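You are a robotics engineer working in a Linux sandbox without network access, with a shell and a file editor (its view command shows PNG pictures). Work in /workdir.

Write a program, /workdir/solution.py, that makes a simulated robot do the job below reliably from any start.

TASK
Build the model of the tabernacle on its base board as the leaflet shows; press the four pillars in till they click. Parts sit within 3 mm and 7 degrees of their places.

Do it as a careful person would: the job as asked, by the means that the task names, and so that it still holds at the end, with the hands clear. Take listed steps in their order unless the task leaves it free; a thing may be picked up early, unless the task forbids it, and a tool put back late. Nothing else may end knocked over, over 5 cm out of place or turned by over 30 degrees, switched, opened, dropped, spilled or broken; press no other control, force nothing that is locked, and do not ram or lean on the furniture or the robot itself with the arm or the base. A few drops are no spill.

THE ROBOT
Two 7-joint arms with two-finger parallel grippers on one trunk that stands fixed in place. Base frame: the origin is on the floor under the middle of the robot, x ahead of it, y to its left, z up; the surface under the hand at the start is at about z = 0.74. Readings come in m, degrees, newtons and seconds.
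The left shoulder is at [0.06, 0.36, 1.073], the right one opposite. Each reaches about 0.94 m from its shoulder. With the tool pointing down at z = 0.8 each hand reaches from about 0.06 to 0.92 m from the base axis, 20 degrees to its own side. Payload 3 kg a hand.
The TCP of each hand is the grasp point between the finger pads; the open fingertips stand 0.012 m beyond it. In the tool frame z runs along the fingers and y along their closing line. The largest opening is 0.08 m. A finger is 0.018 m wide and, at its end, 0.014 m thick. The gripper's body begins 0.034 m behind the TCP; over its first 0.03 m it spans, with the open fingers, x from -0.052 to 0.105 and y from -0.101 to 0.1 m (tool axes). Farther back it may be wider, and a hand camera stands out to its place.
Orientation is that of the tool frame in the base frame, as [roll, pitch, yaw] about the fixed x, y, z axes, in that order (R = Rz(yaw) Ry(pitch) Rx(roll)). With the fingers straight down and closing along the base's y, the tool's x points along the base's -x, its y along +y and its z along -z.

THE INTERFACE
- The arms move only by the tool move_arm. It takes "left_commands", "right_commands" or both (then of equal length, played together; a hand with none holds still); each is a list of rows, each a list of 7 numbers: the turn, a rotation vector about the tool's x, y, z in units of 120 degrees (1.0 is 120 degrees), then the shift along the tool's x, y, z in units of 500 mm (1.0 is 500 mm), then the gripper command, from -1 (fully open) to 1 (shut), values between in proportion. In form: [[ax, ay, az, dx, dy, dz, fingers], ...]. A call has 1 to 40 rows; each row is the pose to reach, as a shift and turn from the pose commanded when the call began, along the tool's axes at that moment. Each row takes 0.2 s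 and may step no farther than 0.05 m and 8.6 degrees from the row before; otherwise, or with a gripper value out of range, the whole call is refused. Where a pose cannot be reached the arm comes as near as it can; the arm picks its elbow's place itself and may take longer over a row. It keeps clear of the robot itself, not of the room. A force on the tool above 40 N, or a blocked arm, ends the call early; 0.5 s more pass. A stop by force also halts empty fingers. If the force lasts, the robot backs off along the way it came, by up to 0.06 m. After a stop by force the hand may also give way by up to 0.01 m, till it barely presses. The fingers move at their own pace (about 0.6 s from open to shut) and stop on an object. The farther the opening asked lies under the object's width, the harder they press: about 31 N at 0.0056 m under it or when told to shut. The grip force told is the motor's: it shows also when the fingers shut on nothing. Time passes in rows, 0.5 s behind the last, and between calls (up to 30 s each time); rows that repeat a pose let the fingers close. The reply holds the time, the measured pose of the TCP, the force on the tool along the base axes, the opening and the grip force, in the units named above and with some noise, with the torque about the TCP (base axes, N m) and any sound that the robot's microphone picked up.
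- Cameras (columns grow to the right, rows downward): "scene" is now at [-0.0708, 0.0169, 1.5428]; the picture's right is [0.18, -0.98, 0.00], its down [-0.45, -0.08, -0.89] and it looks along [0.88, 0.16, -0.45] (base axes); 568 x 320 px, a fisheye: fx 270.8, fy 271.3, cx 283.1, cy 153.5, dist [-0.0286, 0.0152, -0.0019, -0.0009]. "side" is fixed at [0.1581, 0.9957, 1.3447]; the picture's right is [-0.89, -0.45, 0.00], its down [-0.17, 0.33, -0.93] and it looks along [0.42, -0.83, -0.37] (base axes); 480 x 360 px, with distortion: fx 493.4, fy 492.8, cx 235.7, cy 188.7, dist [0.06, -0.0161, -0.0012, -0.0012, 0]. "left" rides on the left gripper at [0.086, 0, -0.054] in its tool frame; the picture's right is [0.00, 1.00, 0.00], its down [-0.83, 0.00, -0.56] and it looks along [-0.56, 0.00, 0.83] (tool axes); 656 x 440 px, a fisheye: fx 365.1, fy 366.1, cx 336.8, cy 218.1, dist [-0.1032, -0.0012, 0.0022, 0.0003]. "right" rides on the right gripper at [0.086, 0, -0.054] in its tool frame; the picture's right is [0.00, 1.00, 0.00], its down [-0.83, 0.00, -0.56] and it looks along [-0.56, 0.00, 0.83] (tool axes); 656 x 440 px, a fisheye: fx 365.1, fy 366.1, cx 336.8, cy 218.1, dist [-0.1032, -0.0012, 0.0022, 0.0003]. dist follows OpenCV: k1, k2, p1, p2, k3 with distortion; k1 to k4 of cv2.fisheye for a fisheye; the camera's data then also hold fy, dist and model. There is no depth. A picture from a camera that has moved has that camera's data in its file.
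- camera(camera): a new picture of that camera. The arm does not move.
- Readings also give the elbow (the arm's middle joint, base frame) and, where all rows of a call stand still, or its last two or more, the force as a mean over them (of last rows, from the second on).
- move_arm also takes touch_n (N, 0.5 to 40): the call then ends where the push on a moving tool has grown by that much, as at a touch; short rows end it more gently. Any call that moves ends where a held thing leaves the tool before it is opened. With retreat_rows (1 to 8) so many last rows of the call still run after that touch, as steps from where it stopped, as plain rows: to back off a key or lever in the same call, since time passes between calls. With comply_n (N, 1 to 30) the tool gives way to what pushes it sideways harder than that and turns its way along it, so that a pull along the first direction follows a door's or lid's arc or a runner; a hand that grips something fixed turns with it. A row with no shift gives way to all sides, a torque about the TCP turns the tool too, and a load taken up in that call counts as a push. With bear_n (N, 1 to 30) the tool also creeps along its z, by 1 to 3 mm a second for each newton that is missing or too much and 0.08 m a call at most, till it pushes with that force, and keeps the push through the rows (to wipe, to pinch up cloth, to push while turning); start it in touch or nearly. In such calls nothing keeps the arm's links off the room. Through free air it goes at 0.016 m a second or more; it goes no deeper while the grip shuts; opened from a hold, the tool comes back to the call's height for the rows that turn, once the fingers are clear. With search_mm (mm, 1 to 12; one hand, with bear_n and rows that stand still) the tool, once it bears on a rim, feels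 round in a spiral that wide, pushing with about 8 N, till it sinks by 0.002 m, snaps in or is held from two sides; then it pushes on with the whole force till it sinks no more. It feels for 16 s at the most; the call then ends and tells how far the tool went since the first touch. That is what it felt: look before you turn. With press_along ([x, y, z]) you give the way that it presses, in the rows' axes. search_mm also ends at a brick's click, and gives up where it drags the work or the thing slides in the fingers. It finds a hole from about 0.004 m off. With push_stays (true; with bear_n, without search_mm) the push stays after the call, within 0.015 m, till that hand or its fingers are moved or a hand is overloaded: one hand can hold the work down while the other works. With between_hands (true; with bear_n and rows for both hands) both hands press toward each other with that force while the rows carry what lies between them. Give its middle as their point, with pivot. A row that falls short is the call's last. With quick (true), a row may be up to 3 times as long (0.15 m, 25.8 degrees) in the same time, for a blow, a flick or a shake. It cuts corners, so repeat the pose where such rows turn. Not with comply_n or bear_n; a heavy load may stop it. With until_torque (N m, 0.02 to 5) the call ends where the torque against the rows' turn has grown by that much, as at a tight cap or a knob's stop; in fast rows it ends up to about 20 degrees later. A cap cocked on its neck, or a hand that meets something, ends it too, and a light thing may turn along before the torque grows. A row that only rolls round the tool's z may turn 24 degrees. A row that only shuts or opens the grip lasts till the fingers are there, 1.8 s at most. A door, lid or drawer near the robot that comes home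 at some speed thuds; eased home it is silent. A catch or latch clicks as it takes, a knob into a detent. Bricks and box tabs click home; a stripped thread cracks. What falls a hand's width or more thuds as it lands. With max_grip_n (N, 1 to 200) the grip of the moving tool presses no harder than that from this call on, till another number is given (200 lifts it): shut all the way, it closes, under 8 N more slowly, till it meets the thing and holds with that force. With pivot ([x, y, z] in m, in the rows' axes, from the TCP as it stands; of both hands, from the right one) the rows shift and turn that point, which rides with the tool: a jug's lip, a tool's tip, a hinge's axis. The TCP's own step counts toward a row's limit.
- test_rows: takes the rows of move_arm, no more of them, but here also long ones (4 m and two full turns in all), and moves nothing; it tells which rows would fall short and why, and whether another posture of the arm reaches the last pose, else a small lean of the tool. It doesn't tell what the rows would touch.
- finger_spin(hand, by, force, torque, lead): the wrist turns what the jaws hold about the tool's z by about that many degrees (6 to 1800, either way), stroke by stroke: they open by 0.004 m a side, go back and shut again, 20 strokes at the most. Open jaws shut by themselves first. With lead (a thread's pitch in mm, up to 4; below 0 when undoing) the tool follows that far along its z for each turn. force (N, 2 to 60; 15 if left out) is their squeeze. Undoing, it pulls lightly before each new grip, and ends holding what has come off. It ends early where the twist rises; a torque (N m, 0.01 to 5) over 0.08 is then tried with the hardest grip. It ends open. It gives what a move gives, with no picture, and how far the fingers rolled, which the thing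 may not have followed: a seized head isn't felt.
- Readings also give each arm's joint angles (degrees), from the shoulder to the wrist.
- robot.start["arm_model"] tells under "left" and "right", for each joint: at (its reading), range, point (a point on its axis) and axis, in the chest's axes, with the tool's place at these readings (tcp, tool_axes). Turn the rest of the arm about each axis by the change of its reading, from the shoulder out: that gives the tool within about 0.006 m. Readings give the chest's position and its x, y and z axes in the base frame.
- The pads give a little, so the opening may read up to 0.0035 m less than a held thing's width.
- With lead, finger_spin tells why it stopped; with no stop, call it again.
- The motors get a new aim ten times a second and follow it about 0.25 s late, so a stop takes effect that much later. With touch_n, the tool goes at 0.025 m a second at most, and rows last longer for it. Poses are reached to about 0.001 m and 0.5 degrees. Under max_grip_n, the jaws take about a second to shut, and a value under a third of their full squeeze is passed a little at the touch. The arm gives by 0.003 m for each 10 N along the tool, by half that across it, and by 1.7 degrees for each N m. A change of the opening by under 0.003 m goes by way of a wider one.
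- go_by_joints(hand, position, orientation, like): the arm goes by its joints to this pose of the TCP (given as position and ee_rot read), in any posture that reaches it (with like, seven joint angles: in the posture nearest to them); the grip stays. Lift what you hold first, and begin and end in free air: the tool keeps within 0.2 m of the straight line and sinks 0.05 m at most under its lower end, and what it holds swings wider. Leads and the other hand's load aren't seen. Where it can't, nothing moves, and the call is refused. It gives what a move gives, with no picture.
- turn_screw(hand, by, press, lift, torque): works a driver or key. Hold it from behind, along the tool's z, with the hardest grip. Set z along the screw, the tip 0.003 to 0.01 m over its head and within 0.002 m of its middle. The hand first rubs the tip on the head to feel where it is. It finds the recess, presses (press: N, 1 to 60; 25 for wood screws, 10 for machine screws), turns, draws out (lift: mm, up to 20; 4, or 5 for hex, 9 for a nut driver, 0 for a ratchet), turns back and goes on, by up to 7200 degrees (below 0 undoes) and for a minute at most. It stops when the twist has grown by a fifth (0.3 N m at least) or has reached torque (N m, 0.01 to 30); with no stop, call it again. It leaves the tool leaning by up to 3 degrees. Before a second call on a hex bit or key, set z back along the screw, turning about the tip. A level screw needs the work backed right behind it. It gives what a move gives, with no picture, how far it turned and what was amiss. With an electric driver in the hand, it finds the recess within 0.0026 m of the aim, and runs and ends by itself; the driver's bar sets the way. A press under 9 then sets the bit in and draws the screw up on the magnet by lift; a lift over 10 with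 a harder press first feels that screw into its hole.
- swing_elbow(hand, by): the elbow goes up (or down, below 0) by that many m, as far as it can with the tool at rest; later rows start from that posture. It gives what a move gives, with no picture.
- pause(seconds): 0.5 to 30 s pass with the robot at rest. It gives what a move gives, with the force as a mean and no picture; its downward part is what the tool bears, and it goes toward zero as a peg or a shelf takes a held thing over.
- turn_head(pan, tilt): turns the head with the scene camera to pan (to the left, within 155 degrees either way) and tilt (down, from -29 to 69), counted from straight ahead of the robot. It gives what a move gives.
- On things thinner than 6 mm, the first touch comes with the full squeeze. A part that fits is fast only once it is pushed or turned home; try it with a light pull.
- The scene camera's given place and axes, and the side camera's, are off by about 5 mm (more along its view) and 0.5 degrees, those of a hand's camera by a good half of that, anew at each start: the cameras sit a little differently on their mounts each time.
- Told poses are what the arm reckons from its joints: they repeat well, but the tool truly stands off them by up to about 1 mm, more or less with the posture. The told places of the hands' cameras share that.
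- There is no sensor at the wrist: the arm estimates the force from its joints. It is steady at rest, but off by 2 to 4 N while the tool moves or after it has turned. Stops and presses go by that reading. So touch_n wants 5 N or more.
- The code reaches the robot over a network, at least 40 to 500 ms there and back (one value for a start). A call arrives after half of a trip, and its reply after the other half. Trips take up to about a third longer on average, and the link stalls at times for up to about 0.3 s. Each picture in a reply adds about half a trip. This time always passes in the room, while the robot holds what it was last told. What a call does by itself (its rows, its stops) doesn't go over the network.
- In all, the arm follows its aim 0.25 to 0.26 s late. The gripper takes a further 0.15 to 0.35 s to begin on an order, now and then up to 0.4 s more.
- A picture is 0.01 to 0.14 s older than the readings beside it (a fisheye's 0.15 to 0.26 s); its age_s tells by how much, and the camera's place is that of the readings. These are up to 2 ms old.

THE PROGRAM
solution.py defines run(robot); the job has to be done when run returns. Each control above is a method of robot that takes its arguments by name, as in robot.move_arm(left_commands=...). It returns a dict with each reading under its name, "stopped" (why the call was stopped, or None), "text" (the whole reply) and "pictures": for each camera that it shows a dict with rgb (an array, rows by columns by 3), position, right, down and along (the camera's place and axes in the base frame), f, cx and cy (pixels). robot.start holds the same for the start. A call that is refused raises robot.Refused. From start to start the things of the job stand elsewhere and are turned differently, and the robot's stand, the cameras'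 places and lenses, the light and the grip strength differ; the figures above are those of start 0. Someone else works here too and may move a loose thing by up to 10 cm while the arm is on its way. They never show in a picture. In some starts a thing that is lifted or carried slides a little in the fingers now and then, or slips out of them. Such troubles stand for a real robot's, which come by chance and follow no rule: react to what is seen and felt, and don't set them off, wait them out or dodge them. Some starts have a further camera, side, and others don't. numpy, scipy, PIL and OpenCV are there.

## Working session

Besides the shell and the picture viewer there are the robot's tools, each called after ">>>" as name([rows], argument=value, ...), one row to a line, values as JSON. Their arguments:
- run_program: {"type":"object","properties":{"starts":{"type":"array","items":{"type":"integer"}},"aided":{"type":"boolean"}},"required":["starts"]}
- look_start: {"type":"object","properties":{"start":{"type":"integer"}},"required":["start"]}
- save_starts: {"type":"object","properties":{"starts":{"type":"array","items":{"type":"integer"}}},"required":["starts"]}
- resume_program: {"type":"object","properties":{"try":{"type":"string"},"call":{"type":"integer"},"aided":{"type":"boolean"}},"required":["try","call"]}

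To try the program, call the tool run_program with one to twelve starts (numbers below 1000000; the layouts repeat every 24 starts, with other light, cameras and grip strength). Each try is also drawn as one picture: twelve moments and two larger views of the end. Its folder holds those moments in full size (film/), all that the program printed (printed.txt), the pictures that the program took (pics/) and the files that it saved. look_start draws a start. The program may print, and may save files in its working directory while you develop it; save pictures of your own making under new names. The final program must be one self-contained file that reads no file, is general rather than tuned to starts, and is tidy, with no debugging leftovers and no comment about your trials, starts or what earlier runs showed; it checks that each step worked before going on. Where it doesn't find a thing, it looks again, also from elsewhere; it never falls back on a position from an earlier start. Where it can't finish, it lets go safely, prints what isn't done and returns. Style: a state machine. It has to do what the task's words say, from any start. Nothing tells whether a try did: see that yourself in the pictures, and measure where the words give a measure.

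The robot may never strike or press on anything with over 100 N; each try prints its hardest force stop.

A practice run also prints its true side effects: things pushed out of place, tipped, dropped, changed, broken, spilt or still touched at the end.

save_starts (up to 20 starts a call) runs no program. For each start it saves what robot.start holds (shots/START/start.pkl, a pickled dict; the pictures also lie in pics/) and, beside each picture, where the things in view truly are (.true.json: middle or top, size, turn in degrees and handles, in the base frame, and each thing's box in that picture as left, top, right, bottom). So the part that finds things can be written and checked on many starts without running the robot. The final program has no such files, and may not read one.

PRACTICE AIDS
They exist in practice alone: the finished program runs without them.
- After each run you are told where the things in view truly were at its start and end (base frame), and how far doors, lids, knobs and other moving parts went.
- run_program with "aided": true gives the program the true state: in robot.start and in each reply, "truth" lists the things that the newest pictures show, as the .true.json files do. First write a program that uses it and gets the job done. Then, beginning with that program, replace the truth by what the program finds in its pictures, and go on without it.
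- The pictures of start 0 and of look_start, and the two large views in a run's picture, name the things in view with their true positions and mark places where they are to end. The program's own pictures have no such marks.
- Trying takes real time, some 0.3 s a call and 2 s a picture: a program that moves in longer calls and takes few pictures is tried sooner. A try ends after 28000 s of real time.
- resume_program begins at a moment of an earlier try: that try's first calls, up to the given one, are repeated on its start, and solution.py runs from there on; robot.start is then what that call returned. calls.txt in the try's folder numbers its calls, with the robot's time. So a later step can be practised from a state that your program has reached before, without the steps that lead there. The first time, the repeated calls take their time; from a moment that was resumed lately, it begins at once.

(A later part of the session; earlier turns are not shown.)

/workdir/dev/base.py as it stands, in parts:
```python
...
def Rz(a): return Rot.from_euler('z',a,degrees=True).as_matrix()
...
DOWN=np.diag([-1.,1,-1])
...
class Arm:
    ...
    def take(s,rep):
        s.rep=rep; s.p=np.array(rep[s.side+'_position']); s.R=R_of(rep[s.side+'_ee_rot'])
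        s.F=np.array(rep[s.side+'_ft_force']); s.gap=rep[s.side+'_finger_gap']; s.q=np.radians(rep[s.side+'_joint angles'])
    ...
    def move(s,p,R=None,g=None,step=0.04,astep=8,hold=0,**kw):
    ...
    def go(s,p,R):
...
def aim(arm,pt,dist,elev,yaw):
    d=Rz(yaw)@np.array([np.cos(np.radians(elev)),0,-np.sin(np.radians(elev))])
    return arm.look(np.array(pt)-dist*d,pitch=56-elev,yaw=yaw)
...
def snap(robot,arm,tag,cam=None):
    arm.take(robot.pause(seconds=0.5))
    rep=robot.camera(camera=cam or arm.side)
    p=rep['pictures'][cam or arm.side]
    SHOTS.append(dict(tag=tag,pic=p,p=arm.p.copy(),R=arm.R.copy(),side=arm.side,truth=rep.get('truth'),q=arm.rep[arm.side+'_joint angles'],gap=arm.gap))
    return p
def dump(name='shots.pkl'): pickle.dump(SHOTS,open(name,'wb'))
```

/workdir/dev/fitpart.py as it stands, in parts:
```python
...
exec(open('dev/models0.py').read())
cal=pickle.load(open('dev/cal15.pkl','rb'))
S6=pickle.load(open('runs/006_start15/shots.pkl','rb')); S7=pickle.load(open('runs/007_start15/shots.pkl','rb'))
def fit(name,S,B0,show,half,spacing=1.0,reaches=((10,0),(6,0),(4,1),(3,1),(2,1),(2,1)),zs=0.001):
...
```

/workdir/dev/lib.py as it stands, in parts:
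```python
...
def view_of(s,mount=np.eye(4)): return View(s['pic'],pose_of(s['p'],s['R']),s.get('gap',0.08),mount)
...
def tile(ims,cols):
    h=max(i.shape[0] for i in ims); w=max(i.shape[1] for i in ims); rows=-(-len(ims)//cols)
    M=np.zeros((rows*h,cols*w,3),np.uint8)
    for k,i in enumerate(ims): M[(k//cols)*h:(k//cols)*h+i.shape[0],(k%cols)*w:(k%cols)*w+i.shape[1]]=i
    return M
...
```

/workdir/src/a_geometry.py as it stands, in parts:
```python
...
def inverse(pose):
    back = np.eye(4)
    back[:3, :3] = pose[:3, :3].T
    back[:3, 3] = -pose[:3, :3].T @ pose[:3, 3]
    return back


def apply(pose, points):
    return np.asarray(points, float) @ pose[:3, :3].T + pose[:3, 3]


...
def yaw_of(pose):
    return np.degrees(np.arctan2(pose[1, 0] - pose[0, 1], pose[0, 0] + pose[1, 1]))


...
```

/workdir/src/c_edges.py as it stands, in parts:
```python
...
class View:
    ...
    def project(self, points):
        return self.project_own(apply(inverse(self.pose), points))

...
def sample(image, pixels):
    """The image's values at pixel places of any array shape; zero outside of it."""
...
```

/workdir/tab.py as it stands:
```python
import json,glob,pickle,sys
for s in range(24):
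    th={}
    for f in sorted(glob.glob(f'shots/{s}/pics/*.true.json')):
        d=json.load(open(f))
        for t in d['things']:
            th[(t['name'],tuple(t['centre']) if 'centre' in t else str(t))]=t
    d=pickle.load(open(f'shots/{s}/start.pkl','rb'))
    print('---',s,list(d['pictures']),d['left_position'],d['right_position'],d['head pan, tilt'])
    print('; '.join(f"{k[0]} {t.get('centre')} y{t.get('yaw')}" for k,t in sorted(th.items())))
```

View /workdir/start0/pics/000_scene.png

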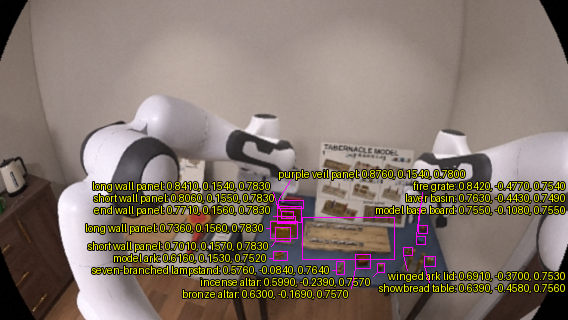

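View /workdir/start0/pics/000_right.png

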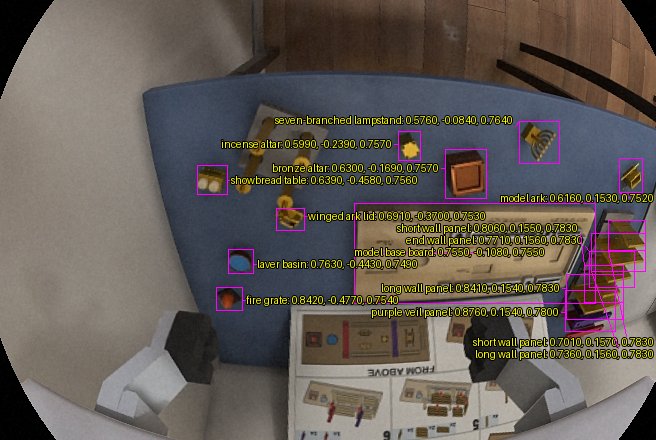

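```bash
cd /workdir && cat dev/e1.py dev/e2.py up.py mont.py; ls runs/005_start0/pics/*.png; python up.py v/a.png 2 1 runs/005_start0/pics/003_right.png; python -c "
import pickle
d=pickle.load(open('shots/0/start.pkl','rb'))
print(d.keys()); print(d['arm_model']); print(d['text'][:1500])"
```

```text
def run(robot):
    R=Arm(robot,'right'); L=Arm(robot,'left')
    t=time.time()
    L.move([0.5,0.45,1.05])
    for c in [(0.66,-0.108,1.02),(0.77,-0.03,1.06),(0.77,-0.108,1.06),(0.77,-0.19,1.06),(0.76,-0.19,0.99),(0.76,-0.108,0.99),(0.76,-0.03,0.99),(0.74,-0.03,0.91),(0.74,-0.108,0.91),(0.74,-0.19,0.91)]:
        rep=R.look(c,pitch=34)
        rep=robot.camera(camera='right')
        print(c,R.p,time.time()-t,list(rep['pictures']))
    print(rep['text']); print(rep.keys()); print(rep['truth'])
    for c in [(0.66,-0.2,0.91),(0.66,-0.108,0.91),(0.66,-0.02,0.91)]:
        rep=R.look(c,pitch=0)
        print(rep['text'])
        rep=robot.camera(camera='right')
        print(c,R.p,time.time()-t,list(rep['pictures']))
def run(robot):
    R=Arm(robot,'right'); L=Arm(robot,'left')
    T={t['name']:t for t in robot.start['truth']}
    L.move([0.5,0.45,1.05])
    for n in ['seven-branched lampstand','bronze altar','incense altar','winged ark lid','showbread table','laver basin','fire grate','model ark','laver foot']:
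        c=np.array(T[n]['centre'])
        A=R if c[1]<-0.02 else L
        if A is L and R.p[1]>-0.3: R.move([0.5,-0.45,1.05],DOWN)
        A.move([A.p[0],A.p[1],0.93])
        A.move([min(c[0],0.8)-0.05,c[1],0.93],DOWN)
        y0=(T[n]['yaw']+45)%90-45
        y1=y0-90 if y0>0 else y0+90
        for dist,el,yaw in [(0.125,75,y0),(0.125,56,y0),(0.125,25,y0),(0.125,25,(y0+y1)/2),(0.125,25,y1),(0.125,56,y1)]:
            aim(A,c,dist,el,yaw); snap(robot,A,(n,el,yaw))
            print(n,el,yaw,A.p,np.linalg.norm(A.p-A.cp))
            if np.linalg.norm(A.p-A.cp)>0.004: A.sync()
    dump()
import sys,cv2,numpy as np
# up.py out scale rot180 file [x0 y0 x1 y1]
im=cv2.imread(sys.argv[4]); sc=float(sys.argv[2])
if len(sys.argv)>5:
    x0,y0,x1,y1=map(int,sys.argv[5:9]); im=im[y0:y1,x0:x1]
if sys.argv[3]=='1': im=im[::-1,::-1]
cv2.imwrite(sys.argv[1],cv2.resize(im,None,fx=sc,fy=sc,interpolation=cv2.INTER_CUBIC))
import sys,cv2,numpy as np
out=sys.argv[1]; cols=int(sys.argv[2]); sc=float(sys.argv[3])
ims=[cv2.imread(f) for f in sys.argv[4:]]
ims=[cv2.resize(i,None,fx=sc,fy=sc,interpolation=cv2.INTER_CUBIC if sc>1 else cv2.INTER_AREA) for i in ims]
h=max(i.shape[0] for i in ims); w=max(i.shape[1] for i in ims)
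rows=(len(ims)+cols-1)//cols
M=np.zeros((rows*h,cols*w,3),np.uint8)
for k,i in enumerate(ims):
    M[(k//cols)*h:(k//cols)*h+i.shape[0],(k%cols)*w:(k%cols)*w+i.shape[1]]=i
cv2.imwrite(out,M)
runs/005_start0/pics/000_left.png
runs/005_start0/pics/000_right.png
runs/005_start0/pics/000_scene.png
runs/005_start0/pics/000_side.png
runs/005_start0/pics/003_right.png
runs/005_start0/pics/006_right.png
runs/005_start0/pics/008_right.png
runs/005_start0/pics/010_right.png
runs/005_start0/pics/012_right.png
runs/005_start0/pics/015_right.png
runs/005_start0/pics/017_right.png
runs/005_start0/pics/019_right.png
runs/005_start0/pics/021_right.png
runs/005_start0/pics/024_right.png
runs/005_start0/pics/026_right.png
runs/005_start0/pics/028_right.png
runs/005_start0/pics/030_right.png
dict_keys(['stopped', 'text', 't', 'left_position', 'left_ee_rot', 'left_ft_force', 'left_moment', 'left_finger_gap', 'left_gripper_force', 'left_joint angles', 'left_elbow', 'right_position', 'right_ee_rot', 'right_ft_force', 'right_moment', 'right_finger_gap', 'right_gripper_force', 'right_joint angles', 'right_elbow', 'chest position', 'chest axes', 'head pan, tilt', 'pictures', 'arm_model'])
{'left': {'at': [10.4, 13.04, 5.9, 110.4, -1.61, 56.54, 17.07], 'range': [[-164.0, 164.0], [-99.0, 99.0], [-164.0, 164.0], [6.0, 174.0], [-164.0, 164.0], [-33.0, 179.0], [-209.0, 119.0]], 'point': [[0.06, 0.36, 0.0], [0.06, 0.36, 0.0], [0.1301, 0.3471, 0.3079], [0.2072, 0.3244, 0.2893], [0.5579, 0.2194, 0.147], [0.5579, 0.2194, 0.147], [0.6422, 0.1936, 0.0401]], 'axis': [[0.0, 0.0, -1.0], [0.1806, 0.9836, 0.0], [-0.2219, 0.0407, -0.9742], [0.2781, 0.9603, -0.0232], [-0.7986, 0.2445, 0.55], [0.293, 0.9561, 0.0003], [-0.0016, 0.0002, 1.0]], 'slides': [False, False, False, False, False, False, False], 'tcp': [0.6424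, 0.1935, -0.0599], 'tool_axes': [[-1.0, -0.0006, -0.0016], [-0.0006, 1.0, -0.0002], [0.0016, -0.0002, -1.0]]}, 'right': {'at': [1.26, -9.73, 4.17, 132.67, 0.83, 57.05, 4.9], 'range': [[-164.0, 164.0], [-99.0, 99.0], [-164.0, 164.0], [6.0, 174.0], [-164.0, 164.0], [-33.0, 179.0], [-209.0, 119.0]], 'point': [[0.06, -0.36, 0.0], [0.06, -0.36, 0.0], [0.0066, -0.3612, 0.3115], [0.0876, -0.3534, 0.3254], [0.4532, -0.3207, 0.1856], [0.4532, -0.3207, 0.1856], [0.5408, -0.3132, 0.0786]], 'axis': [[0.0, 0.0, 1.0], [-0.0221, 0.9998, 0.0], [-0.1689, -0.0037, 0.9856], [-0.0937, 0.9955, -0.0123], [0.8359, 0.0719, -0.5441], [-0.0858, 0.9963, -0.0001], [-0.0003, -0.0001, -1.0]], 'slides': [False, False, False, False, False, False, False], 'tcp': [0.5408, -0.3132, -0.0214], 'tool_axes': [[-1.0, -0.0003, 0.0003], [-0.0003, 1.0, -0.0001], [-0.0003, -0.0001, -1.0]]}}
t: 0.0
left_position: [0.6426, 0.1935, 1.0131]
left_ee_rot: [-180.0, 0.1, -180.0]
left_ft_force: [0.0, 0.0, 0.0]
left_moment: [0.0, 0.0, 0.0]
left_finger_gap: 0.0801
left_gripper_force: 0.1
left_joint angles: [10.4, 13.0, 5.9, 110.4, -1.6, 56.5, 17.1]
left_elbow: [0.2069, 0.3241, 1.362]
right_position: [0.5406, -0.3132, 1.0514]
right_ee_rot: [-180.0, 0.0, -180.0]
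right_ft_force: [0.0, 0.0, 0.0]
right_moment: [0.0, 0.0, 0.0]
right_finger_gap: 0.0801
right_gripper_force: 0.0
right_joint angles: [1.3, -9.7, 4.2, 132.7, 0.8, 57.1, 4.9]
right_elbow: [0.0878, -0.353, 1.398]
chest position: [-0.0001, 0.0001, 1.073]
chest axes: [[1.0, 0.0, 0.0], [0.0, 1.0, 0.0], [0.0, 0.0, 1.0]]
head pan, tilt: [10.3, 27.0]
```

View /workdir/v/a.png

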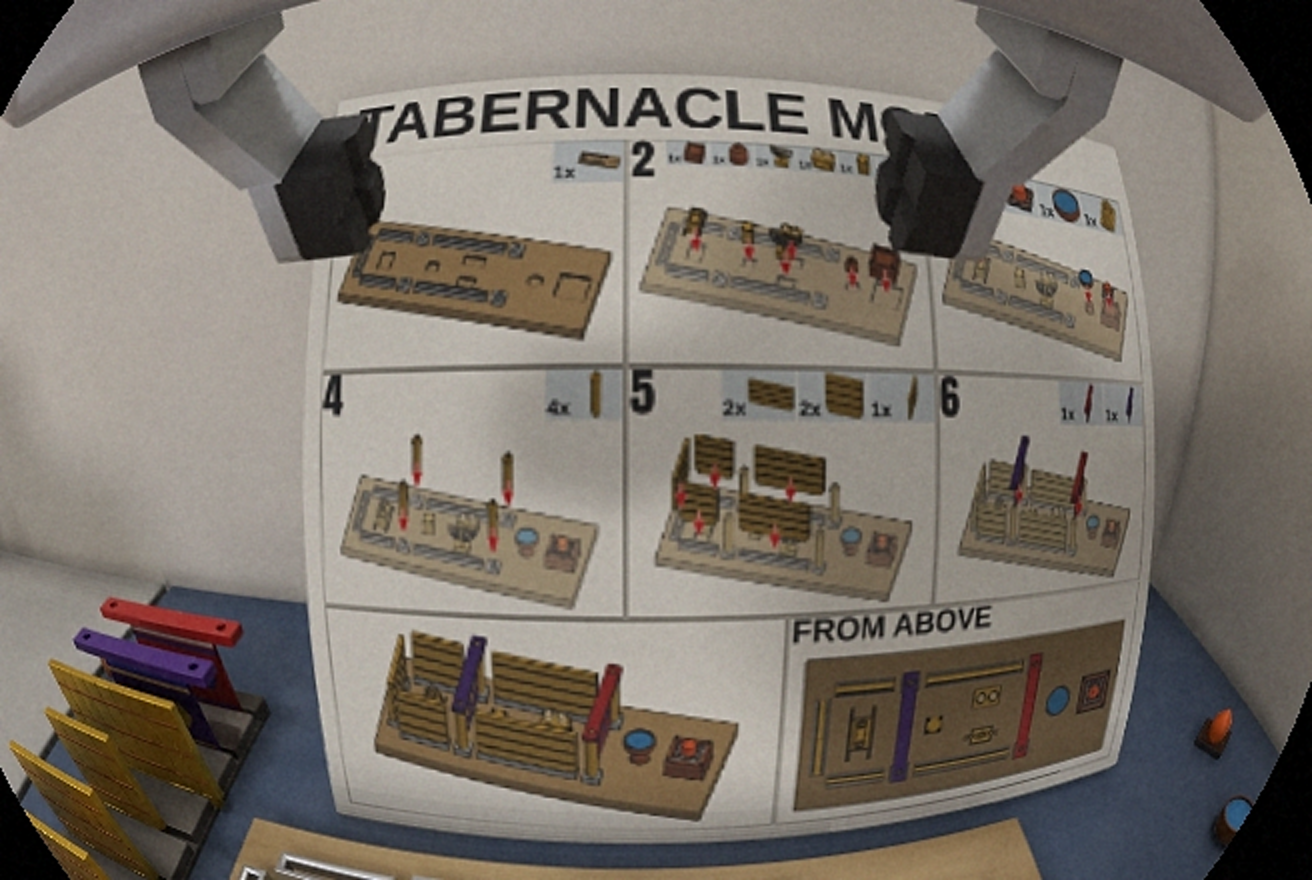

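```bash
cd /workdir && cat > dev/handview.py <<'EOF'
import sys; sys.path.insert(0,'dev')
from lib import *
S=pickle.load(open('runs/007_start15/shots.pkl','rb')); cal=pickle.load(open('dev/cal15.pkl','rb'))
ims=[]
for i,plane in ((36,'xz'),(38,'yz')):
    s=S[i]; v=view_of(s,cal['left']); T=v.tool
    a=np.arange(-125,125,0.35); b=np.arange(-230,30,0.35)
    A,B=np.meshgrid(a,b)
    P=np.stack([A,0*A,B],-1) if plane=='xz' else np.stack([0*A,A,B],-1)
    print(apply(inverse(T),v.eye))
    im=np.clip(sample(v.rgb,v.project(apply(T,P*MM)))*1.3,0,255).astype(np.uint8)[...,::-1].copy()
    for x in range(-120,121,20):
        u=int((x+125)/0.35); cv2.line(im,(u,0),(u,im.shape[0]),(0,160,0),1); cv2.putText(im,str(x),(u+1,10),0,0.35,(0,0,255))
    for z in range(-220,21,20):
        u=int((z+230)/0.35); cv2.line(im,(0,u),(im.shape[1],u),(0,160,0),1); cv2.putText(im,str(z),(1,u-1),0,0.35,(0,0,255))
    ims.append(im)
cv2.imwrite('v/a.png',np.hstack(ims))
EOF
python dev/handview.py
```

```text
[ 0.001  0.318 -0.116]
[-0.317  0.002 -0.115]
```

View /workdir/v/a.png

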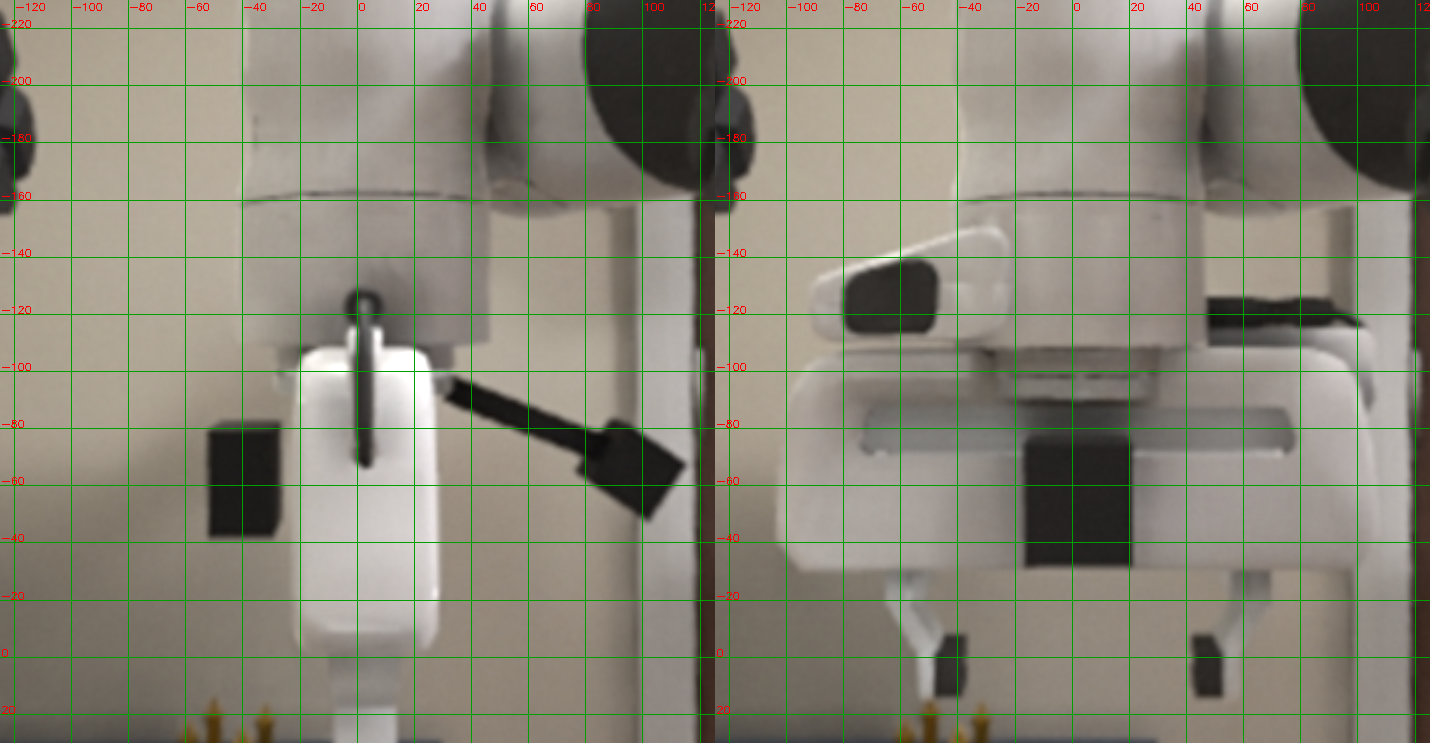

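```bash
cd /workdir && python -c "
import sys; sys.path.insert(0,'dev')
from lib import *
B=pickle.load(open('dev/cal15.pkl','rb'))['B']; print(B[:3,3]*1e3,yaw_of(B))
" && python tab.py | grep -A1 -- '--- 15 ' && cat > dev/e4.py <<'EOF'
def say(tag,A):
    r=A.rep; extra=[l for l in r['text'].split('\n') if not l.startswith(('left_','right_','chest','head','t:','truth'))]
    print(tag,'t%.1f'%r['t'],A.p*1e3,'F',A.F,'gap %.1f'%(A.gap*1e3),'grip',r[A.side+'_gripper_force'],r['stopped'],[e[:200] for e in extra])
def G(gap): return 1-2*gap/0.08
def run(robot):
    R=Arm(robot,'right'); L=Arm(robot,'left')
    L.go([0.5,0.35,1.05],DOWN)
    H=np.array([0.6995,-0.4327,0.74]); pil=H+Rz(-16)@np.array([-0.021,0.021,0])
    Rg=Rz(29)@DOWN
    R.go(pil+[0,0,0.2],Rg); R.move(pil+[0,0,0.125],g=G(0.03)); snap(robot,R,'hover')
    R.move(pil+[0,0,0.068],step=0.02,touch_n=8); say('down',R); snap(robot,R,'open')
    R.move(R.cp,g=1); say('shut',R); snap(robot,R,'shut')
    R.move(pil+[0,0,0.11],step=0.01); say('up',R); snap(robot,R,'up')
    R.move(pil+[0,0,0.2]); say('up',R); snap(robot,R,'up')
    R.go([0.6,-0.12,0.93],DOWN); 
    aim(L,[0.6,-0.12,0.9],0.2,5,-90); snap(robot,R,'side','left')
    aim(L,[0.6,-0.12,0.87],0.15,5,-90); snap(robot,R,'side','left')
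    L.go([0.5,0.35,1.05],DOWN)
    B=np.array([0.7597,-0.167,0.74]); s=B+Rz(-90)@np.array([0.058,-0.046,0])
    R.go(s+[0,0,0.16],DOWN); R.move(s+[0,0,0.104],step=0.02); snap(robot,R,'over')
    R.move(s+[0,0,0.07],step=0.004,touch_n=6); say('touch',R); R.take(robot.pause(seconds=0.5)); say('rest',R); snap(robot,R,'touch')
    for k in range(14):
        R.move(R.cp+[0,0,-0.001],hold=2); say('press',R)
        if 'click' in R.rep['text'] or abs(R.F[2])>32: break
    snap(robot,R,'pressed')
    R.move(R.cp,g=G(0.03)); say('open',R); snap(robot,R,'released')
    R.move(s+[0,0,0.16]); snap(robot,R,'after')
    # drag the board by its near long slot
    d=B+Rz(-90)@np.array([-0.005,-0.046,0])
    Rd=Rz(90)@DOWN
    R.go(d+[0,0,0.15],Rd); R.move(d+[0,0,0.15],g=G(0.022)); snap(robot,R,'slot')
    dump()
    d=B+Rz(-90)@np.array([-0.03,-0.046,0])
    R.move(d+[0,0,0.15]); R.move(d+[0,0,0.0345],step=0.02,touch_n=8); say('down',R)
    R.move(R.cp,g=1); say('shut',R); snap(robot,R,'slot')
    for k in range(4):
        R.move(R.cp+[-0.005,0,0],step=0.002,touch_n=15,hold=2); say('drag',R)
        if R.rep['stopped']: break
    R.move(R.cp,g=G(0.022)); R.move(R.cp+[0,0,0.12]); snap(robot,R,'after')
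    dump()
EOF
cat dev/base.py dev/e4.py > solution.py
```

```text
[ 760.152 -166.818  742.889] -89.91643057099235
--- 15 ['scene', 'right', 'left', 'side'] [0.6516, 0.032, 0.99] [0.4888, -0.4085, 1.0554] [-33.5, 31.8]
bronze altar [0.597, -0.457, 0.757] y104.0; end wall panel [0.67, 0.105, 0.783] y-93.0; fire grate [0.628, -0.191, 0.754] y-53.0; incense altar [0.584, -0.277, 0.757] y-140.0; laver basin [0.632, -0.298, 0.749] y-100.0; laver foot [0.643, 0.001, 0.753] y175.0; long wall panel [0.635, 0.107, 0.783] y-93.0; long wall panel [0.74, 0.102, 0.783] y-93.0; model ark [0.612, -0.133, 0.752] y93.0; model base board [0.76, -0.167, 0.755] y-90.0; purple veil panel [0.775, 0.1, 0.78] y-93.0; seven-branched lampstand [0.55, -0.116, 0.764] y50.0; short wall panel [0.6, 0.108, 0.783] y-93.0; short wall panel [0.705, 0.103, 0.783] y-93.0; showbread table [0.576, -0.35, 0.756] y100.0; winged ark lid [0.564, -0.229, 0.753] y142.0
```

>>> run_program(starts=[15], aided=true)

```text
start 15: the program ran to its end; ended at 83 s after 72 calls; force stops 0; side effects: none; picture: runs/008_start15/film.png
truly, at the start (base frame, m): model base board middle [0.76, -0.167, 0.755], turned -90.0 degrees; model ark middle [0.612, -0.133, 0.752], turned 93.0 degrees; winged ark lid middle [0.564, -0.229, 0.753], turned 142.0 degrees; incense altar middle [0.584, -0.277, 0.757], turned -140.0 degrees; showbread table middle [0.576, -0.35, 0.756], turned 100.0 degrees; seven-branched lampstand middle [0.55, -0.116, 0.764], turned 50.0 degrees; laver foot middle [0.643, 0.001, 0.753], turned 175.0 degrees; laver basin middle [0.632, -0.298, 0.749], turned -100.0 degrees; bronze altar middle [0.597, -0.457, 0.757], turned 104.0 degrees; fire grate middle [0.628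, -0.191, 0.754], turned -53.0 degrees; end wall panel middle [0.67, 0.105, 0.783], turned -93.0 degrees; short wall panel middle [0.6, 0.108, 0.783], turned -93.0 degrees; short wall panel middle [0.705, 0.103, 0.783], turned -93.0 degrees; long wall panel middle [0.635, 0.107, 0.783], turned -93.0 degrees; long wall panel middle [0.74, 0.102, 0.783], turned -93.0 degrees; purple veil panel middle [0.775, 0.1, 0.78], turned -93.0 degrees
truly, at the end (base frame, m): model base board middle [0.76, -0.167, 0.755], turned -90.0 degrees; model ark middle [0.612, -0.133, 0.752], turned 93.0 degrees; winged ark lid middle [0.564, -0.229, 0.753], turned 142.0 degrees; incense altar middle [0.584, -0.277, 0.757], turned -140.0 degrees; showbread table middle [0.576, -0.35, 0.756], turned 100.0 degrees; seven-branched lampstand middle [0.55, -0.116, 0.764], turned 50.0 degrees; laver foot middle [0.643, 0.001, 0.753], turned 175.0 degrees; laver basin middle [0.632, -0.298, 0.749], turned -100.0 degrees; bronze altar middle [0.597, -0.457, 0.757], turned 104.0 degrees; fire grate middle [0.628, -0.191, 0.754], turned -53.0 degrees; end wall panel middle [0.67, 0.105, 0.783], turned -93.0 degrees; short wall panel middle [0.6, 0.108, 0.783], turned -93.0 degrees; short wall panel middle [0.705, 0.103, 0.783], turned -93.0 degrees; long wall panel middle [0.635, 0.107, 0.783], turned -93.0 degrees; long wall panel middle [0.74, 0.102, 0.783], turned -93.0 degrees; purple veil panel middle [0.775, 0.1, 0.78], turned -93.0 degrees
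None ["right joints allow a turn about the tool's z of: [130.0, -250.0]"]
press t45.0 [ 714.3 -225.1  823.5] F [-1.4 -3.  15. ] gap 11.2 grip 35.4 None ["right joints allow a turn about the tool's z of: [130.0, -250.0]"]
press t46.2 [ 714.3 -225.1  823.5] F [-2.8 -2.4 16.1] gap 11.2 grip 35.0 None ["right joints allow a turn about the tool's z of: [130.0, -250.0]"]
press t47.4 [ 714.5 -225.   823.5] F [-4.1 -3.  18.8] gap 11.2 grip 34.9 None ["right joints allow a turn about the tool's z of: [130.0, -250.0]"]
press t48.7 [ 714.6 -225.3  823.5] F [-4.6 -3.3 19.8] gap 11.2 grip 34.5 None ["right joints allow a turn about the tool's z of: [130.0, -250.0]"]
press t49.9 [ 714.7 -225.3  823.5] F [-5.1 -3.7 20.6] gap 11.2 grip 35.0 None ["right joints allow a turn about the tool's z of: [130.0, -250.0]"]
press t51.1 [ 714.7 -225.4  823.5] F [-4.9 -2.7 21.8] gap 11.2 grip 34.7 None ["right joints allow a turn about the tool's z of: [130.0, -250.0]"]
open t54.5 [ 714.5 -225.5  823.3] F [ 2.8 -1.5 -2.7] gap 30.3 grip 0.2 None ["right joints allow a turn about the tool's z of: [130.0, -250.0]"]
stopped stopped in row 6 (right hand): the force on the tool changed by as much as was asked; the commanded pose now lies on the row's line, as far along as the tool got
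down t69.6 [ 714.4 -137.1  795. ] F [0.3 0.  0.6] gap 22.3 grip 0.1 stopped in row 6 (right hand): the force on the tool changed by as much as was asked; the commanded pose now lies on the row's line, as far along as the tool got ["right joints allow a turn about the tool's z of: [210.0, -160.0]", 'heard: pop', "stopped in row 6 (right hand): the force on the tool changed by as much as was asked; the commanded pose now lies on the row's line, as far along as the tool got"]
shut t70.8 [ 714.2 -137.1  795.3] F [ 2.4  0.  -1.4] gap 0.0 grip 25.6 None ["right joints allow a turn about the tool's z of: [210.0, -160.0]", 'heard: snap']
drag t73.8 [ 708.4 -136.9  795.2] F [-0.2 -1.1  1.8] gap 0.0 grip 25.2 None ["right joints allow a turn about the tool's z of: [220.0, -160.0]", 'heard: pop']
drag t75.4 [ 704.  -137.1  795.5] F [2.  1.3 0.1] gap 0.0 grip 25.5 None ["right joints allow a turn about the tool's z of: [220.0, -160.0]"]
drag t77.0 [ 698.6 -137.1  795. ] F [-1.5 -1.2 -2.4] gap 0.0 grip 25.5 None ["right joints allow a turn about the tool's z of: [220.0, -160.0]"]
drag t78.7 [ 694.2 -137.1  794.9] F [-0.2  1.1  1.8] gap 0.0 grip 24.9 None ["right joints allow a turn about the tool's z of: [220.0, -160.0]"]
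```

```bash
cd /workdir && sed -i "s/not l.startswith(('left_'/not l.startswith(('left joints','right joints','stopped','left_'/" dev/e4.py; cut -c1-150 runs/008_start15/printed.txt | sed 's/\["right joints.*//'; cat > dev/show.py <<'EOF'
import sys; sys.path.insert(0,'dev')
from lib import *
S=pickle.load(open(sys.argv[1],'rb')); idx=eval(sys.argv[2]); cols=int(sys.argv[3]); sc=float(sys.argv[4])
crop=eval(sys.argv[5]) if len(sys.argv)>5 else (0,0,656,440)
ims=[]
for i in idx:
    im=np.clip(S[i]['pic']['rgb']*1.25,0,255).astype(np.uint8)[crop[1]:crop[3],crop[0]:crop[2],::-1]
    im=cv2.resize(im,None,fx=sc,fy=sc,interpolation=cv2.INTER_CUBIC if sc>1 else cv2.INTER_AREA)
    cv2.putText(im,'%d %s'%(i,S[i]['tag']),(3,14),0,0.5,(0,255,255)); ims.append(im)
cv2.imwrite('v/a.png',tile(ims,cols))
EOF
python dev/show.py runs/008_start15/shots.pkl "range(15)" 4 0.9 "(130,40,540,440)"
```

```text
down t10.1 [ 684.8 -406.3  807.4] F [ 1.9 -0.9 -0.7] gap 30.3 grip 0.0 None 
shut t12.6 [ 684.9 -406.3  807.7] F [ 0.9 -1.1 -0.7] gap 11.2 grip 35.5 None 
up t15.6 [ 685.2 -406.4  850.2] F [ 1.6 -0.3 -1.2] gap 11.2 grip 35.2 None 
up t18.3 [ 684.4 -406.6  940.4] F [ 2.6 -0.5  0.1] gap 11.2 grip 35.0 None 
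refused it found no way there; nothing moved
refused it found no way there; nothing moved
stopped stopped in row 7 (right hand): the force on the tool changed by as much as was asked; the commanded pose now lies on the row's line, as far al
touch t31.4 [ 714.  -225.2  823.7] F [ 0.5 -1.  -3.6] gap 11.2 grip 34.7 stopped in row 7 (right hand): the force on the tool changed by as much as wa
rest t32.6 [ 714.  -225.2  823.7] F [ 0.9 -1.2 -3.8] gap 11.2 grip 34.7 None []
press t35.1 [ 714.  -225.2  823.7] F [ 1.1 -0.6 -3.9] gap 11.2 grip 35.1 None 
press t36.3 [ 714.  -225.2  823.7] F [ 1.1 -1.7  0.3] gap 11.2 grip 34.9 None 
press t37.6 [ 714.  -225.2  823.7] F [ 0.5 -2.2  3. ] gap 11.2 grip 35.2 None 
press t38.8 [ 714.1 -225.2  823.7] F [ 0.  -1.7  5.1] gap 11.2 grip 35.1 None 
press t40.0 [ 714.1 -225.2  823.7] F [-1.7 -1.4  7.9] gap 11.2 grip 34.9 None 
press t41.3 [ 714.2 -225.2  823.7] F [-1.9 -1.8 10.2] gap 11.2 grip 34.6 None 
press t42.5 [ 714.2 -225.1  823.6] F [-2.3 -0.9 11. ] gap 11.2 grip 34.9 None 
press t43.7 [ 714.2 -225.1  823.6] F [-0.6 -2.4 12.3] gap 11.2 grip 35.4 None 
press t45.0 [ 714.3 -225.1  823.5] F [-1.4 -3.  15. ] gap 11.2 grip 35.4 None 
press t46.2 [ 714.3 -225.1  823.5] F [-2.8 -2.4 16.1] gap 11.2 grip 35.0 None 
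press t47.4 [ 714.5 -225.   823.5] F [-4.1 -3.  18.8] gap 11.2 grip 34.9 None 
press t48.7 [ 714.6 -225.3  823.5] F [-4.6 -3.3 19.8] gap 11.2 grip 34.5 None 
press t49.9 [ 714.7 -225.3  823.5] F [-5.1 -3.7 20.6] gap 11.2 grip 35.0 None 
press t51.1 [ 714.7 -225.4  823.5] F [-4.9 -2.7 21.8] gap 11.2 grip 34.7 None 
open t54.5 [ 714.5 -225.5  823.3] F [ 2.8 -1.5 -2.7] gap 30.3 grip 0.2 None 
stopped stopped in row 6 (right hand): the force on the tool changed by as much as was asked; the commanded pose now lies on the row's line, as far al
down t69.6 [ 714.4 -137.1  795. ] F [0.3 0.  0.6] gap 22.3 grip 0.1 stopped in row 6 (right hand): the force on the tool changed by as much as was ask
shut t70.8 [ 714.2 -137.1  795.3] F [ 2.4  0.  -1.4] gap 0.0 grip 25.6 None 
drag t73.8 [ 708.4 -136.9  795.2] F [-0.2 -1.1  1.8] gap 0.0 grip 25.2 None 
drag t75.4 [ 704.  -137.1  795.5] F [2.  1.3 0.1] gap 0.0 grip 25.5 None 
drag t77.0 [ 698.6 -137.1  795. ] F [-1.5 -1.2 -2.4] gap 0.0 grip 25.5 None 
drag t78.7 [ 694.2 -137.1  794.9] F [-0.2  1.1  1.8] gap 0.0 grip 24.9 None 
```

View /workdir/v/a.png

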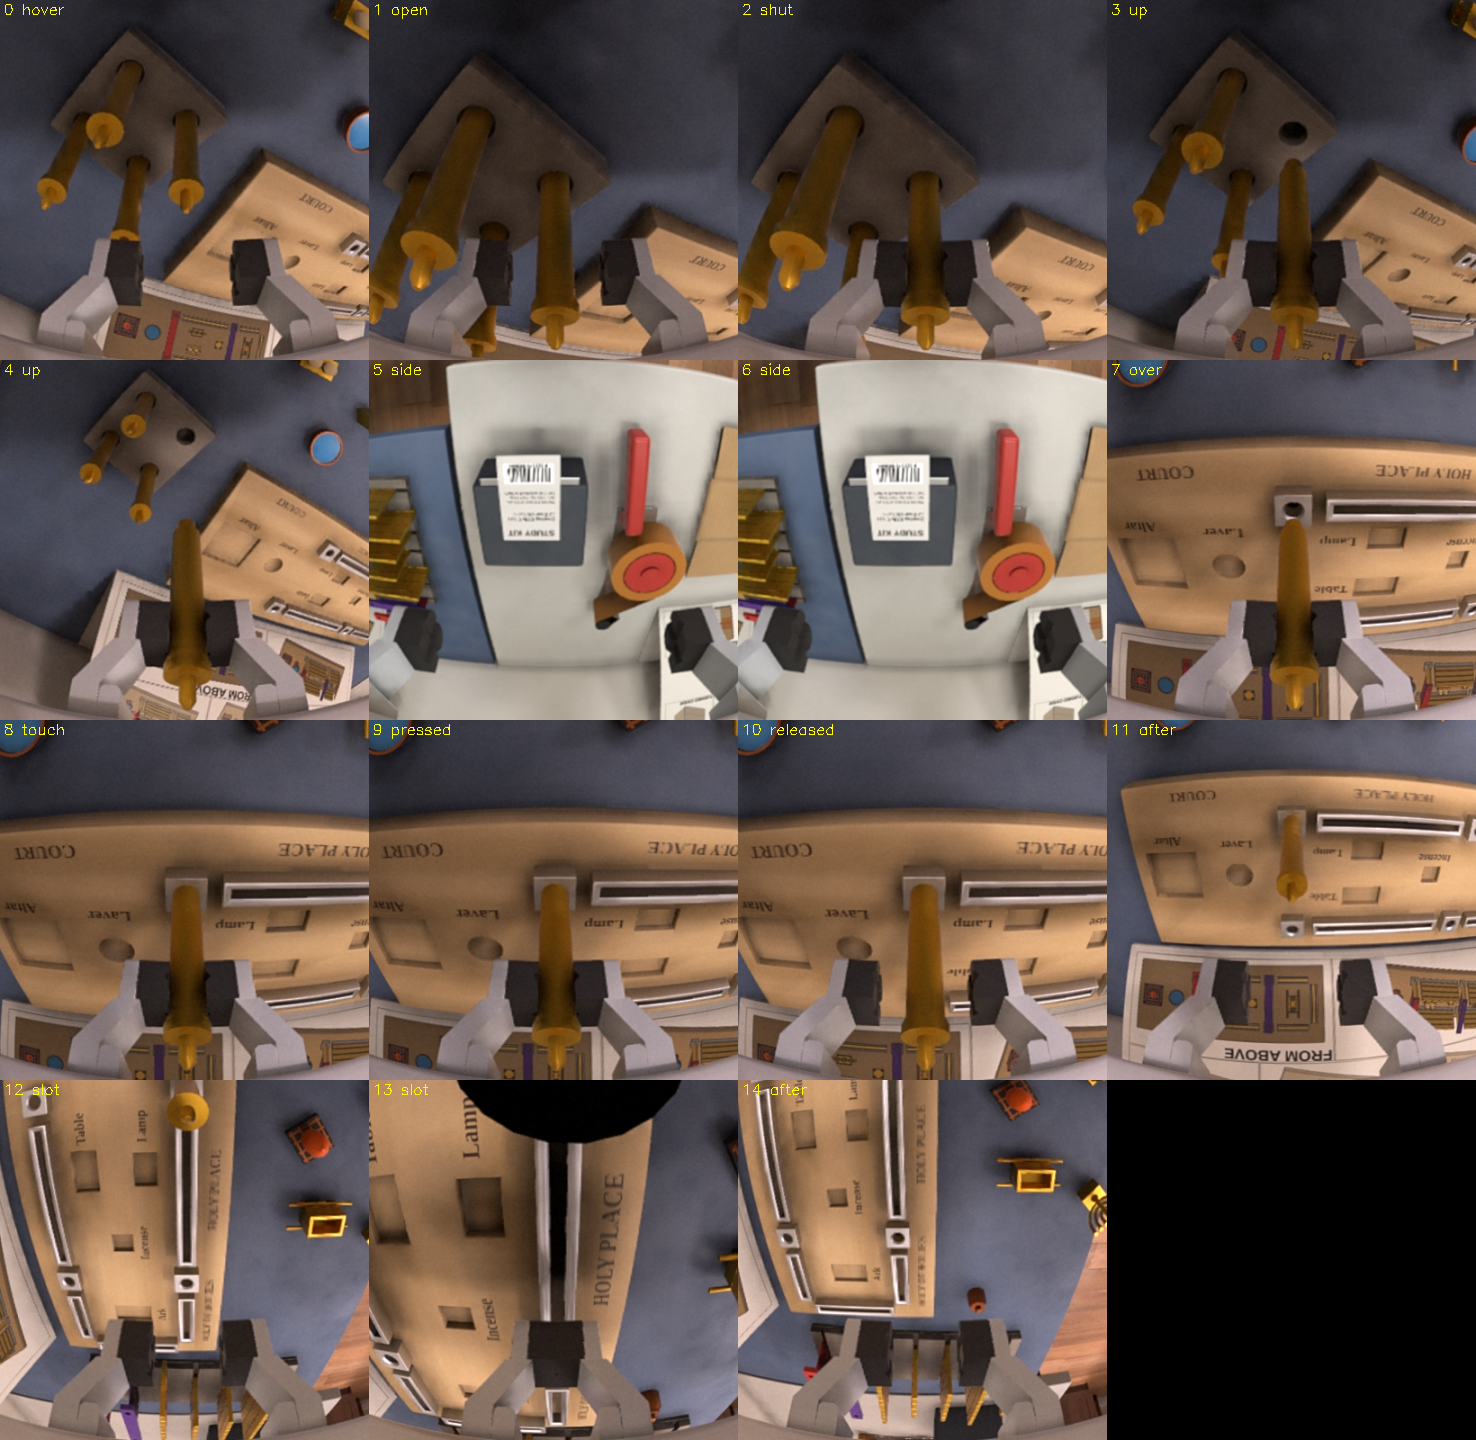

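```bash
cd /workdir && grep -n -i "heard" -r runs/008_start15/printed.txt | cut -c1-60; sed -n 1,80p runs/008_start15/calls.txt | cut -c1-170 | sed -n 18,75p; python dev/show.py runs/008_start15/shots.pkl "[3,7,8,9,10,11]" 3 2.6 "(250,130,420,330)"
```

```text
8:touch t31.4 [ 714.  -225.2  823.7] F [ 0.5 -1.  -3.6] gap 
26:down t69.6 [ 714.4 -137.1  795. ] F [0.3 0.  0.6] gap 22.
27:shut t70.8 [ 714.2 -137.1  795.3] F [ 2.4  0.  -1.4] gap 
28:drag t73.8 [ 708.4 -136.9  795.2] F [-0.2 -1.1  1.8] gap 
18 21.8 s go_by_joints
19 23.0 s pause
20 23.1 s camera
21 24.5 s pause
22 24.6 s camera
23 25.5 s go_by_joints
24 26.9 s go_by_joints
25 28.1 s move_arm
26 29.2 s pause
27 29.4 s camera
28 31.4 s move_arm
29 32.6 s pause
30 33.7 s pause
31 33.8 s camera
32 35.1 s move_arm
33 36.3 s move_arm
34 37.6 s move_arm
35 38.8 s move_arm
36 40.0 s move_arm
37 41.3 s move_arm
38 42.5 s move_arm
39 43.7 s move_arm
40 45.0 s move_arm
41 46.2 s move_arm
42 47.4 s move_arm
43 48.7 s move_arm
44 49.9 s move_arm
45 51.1 s move_arm
46 52.2 s pause
47 52.4 s camera
48 54.5 s move_arm
49 55.6 s pause
50 55.8 s camera
51 57.2 s move_arm
52 58.3 s pause
53 58.5 s camera
54 61.4 s go_by_joints
55 62.4 s move_arm
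56 63.5 s pause
57 63.6 s camera
58 64.7 s move_arm
59 69.6 s move_arm
60 70.8 s move_arm
61 72.0 s pause
62 72.1 s camera
63 73.8 s move_arm
64 75.4 s move_arm
65 77.0 s move_arm
66 78.7 s move_arm
67 79.9 s move_arm
68 81.3 s move_arm
69 82.4 s pause
70 82.5 s camera
```

View /workdir/v/a.png

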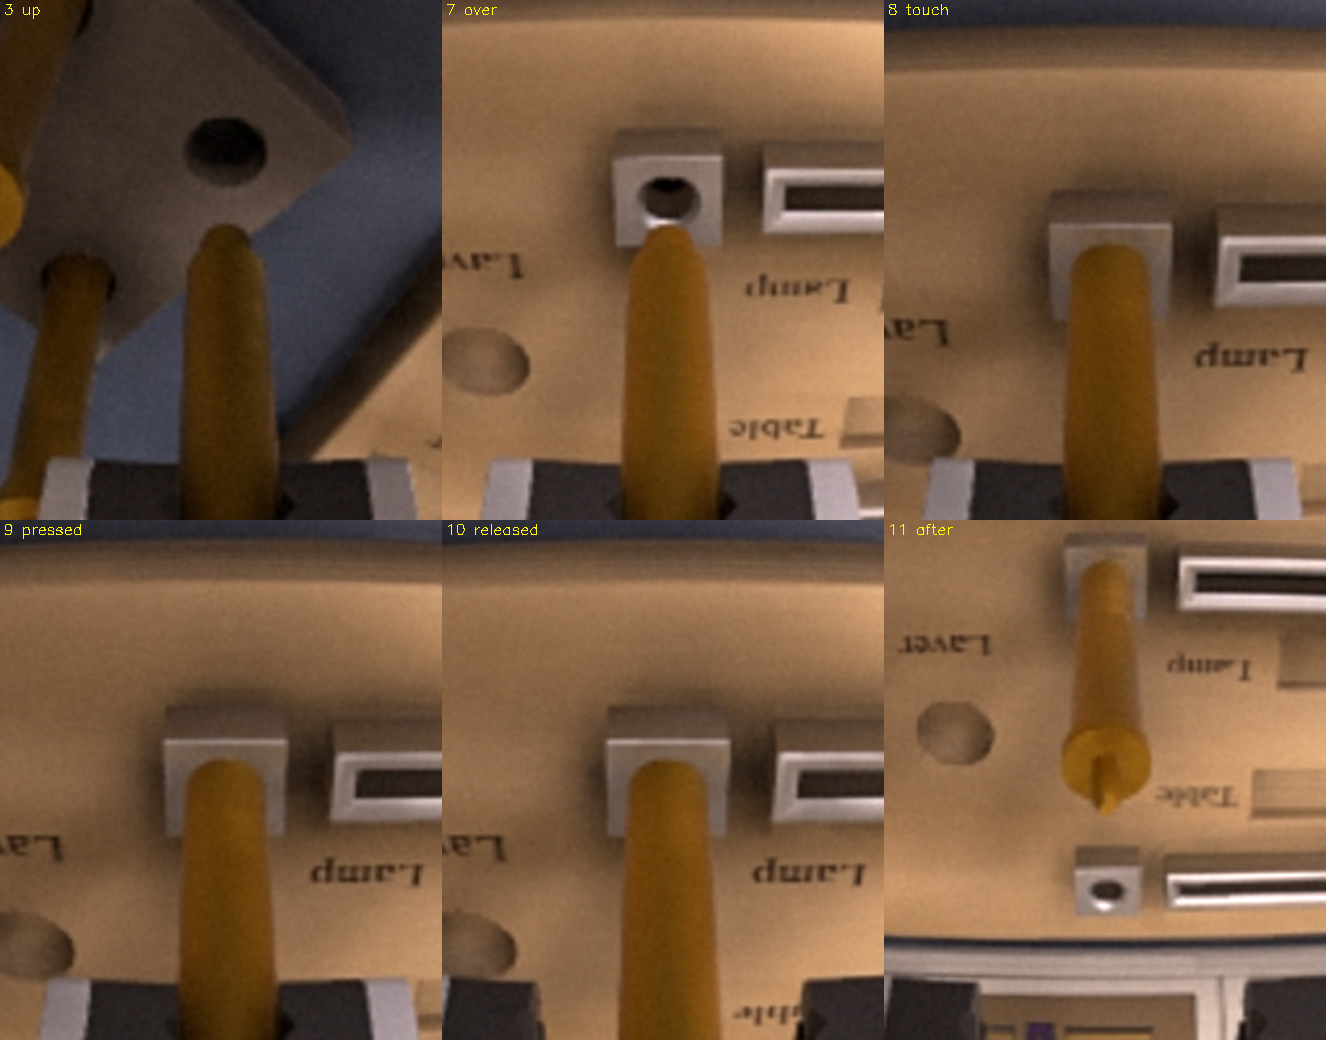

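```bash
cd /workdir && sed -n 8p runs/008_start15/printed.txt | grep -o "heard[^']*"; cat > dev/e5.py <<'EOF'
def say(tag,A):
    r=A.rep; extra=[l for l in r['text'].split('\n') if not l.startswith(('left joints','right joints','left_','right_','chest','head ','t:','truth'))]
    print(tag,'t%.1f'%r['t'],A.p*1e3,'F',A.F,'gap %.1f'%(A.gap*1e3),'grip',r[A.side+'_gripper_force'],[e[:70] for e in extra])
def G(gap): return 1-2*gap/0.08
def run(robot):
    R=Arm(robot,'right'); L=Arm(robot,'left')
    L.go([0.5,0.35,1.05],DOWN)
    B=np.array([0.7601,-0.1668,0.74]); Rd=Rz(90)@DOWN
    d=B+Rz(-90)@np.array([-0.005,-0.046,0])
    R.go(d+[0,0,0.15],Rd); R.move(d+[0,0,0.15],g=G(0.022))
    R.move(d+[0,0,0.0345],step=0.02,touch_n=8); say('down',R)
    R.move(R.cp,g=1); say('shut',R); snap(robot,R,'slot')
    for k in range(4):
        R.move(R.cp+[-0.005,0,0],step=0.002,touch_n=20,hold=2); say('drag',R)
        if R.rep['stopped']: break
    snap(robot,R,'dragged')
    R.move(R.cp,g=G(0.022)); R.move(R.cp+[0,0,0.12]); snap(robot,R,'after')
    R.go([0.5,-0.35,1.0],DOWN)
    # pull the rack by its first long wall
    w=np.array([0.6,0.108,0.74]); Rw=Rz(-93)@DOWN
    L.go(w+[0,0,0.2],Rw); L.move(w+[0,0,0.11],g=G(0.016)); snap(robot,L,'hover')
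    L.move(w+[0,0,0.06],step=0.02,touch_n=8); say('down',L); snap(robot,L,'open')
    L.move(L.cp,g=1); say('shut',L); snap(robot,L,'shut')
    for k in range(3):
        L.move(L.cp+Rz(-3)@[-0.02,0,0],step=0.005,hold=2); say('pull',L)
    snap(robot,L,'pulled')
    L.move(L.cp+[0,0,0.03],step=0.005); say('lift',L); snap(robot,L,'lifted')
    L.move(L.cp+[0,0,0.05]); say('lift',L); snap(robot,L,'lifted')
    L.move(L.cp+[0,0,-0.065]); L.move(L.cp+[0,0,-0.03],step=0.005,touch_n=6); say('back',L)
    L.move(L.cp,g=G(0.016)); L.move(L.cp+[0,0,0.08]); snap(robot,L,'released')
    dump()
EOF
cat dev/base.py dev/e5.py > solution.py
```

```text
heard: snap
```

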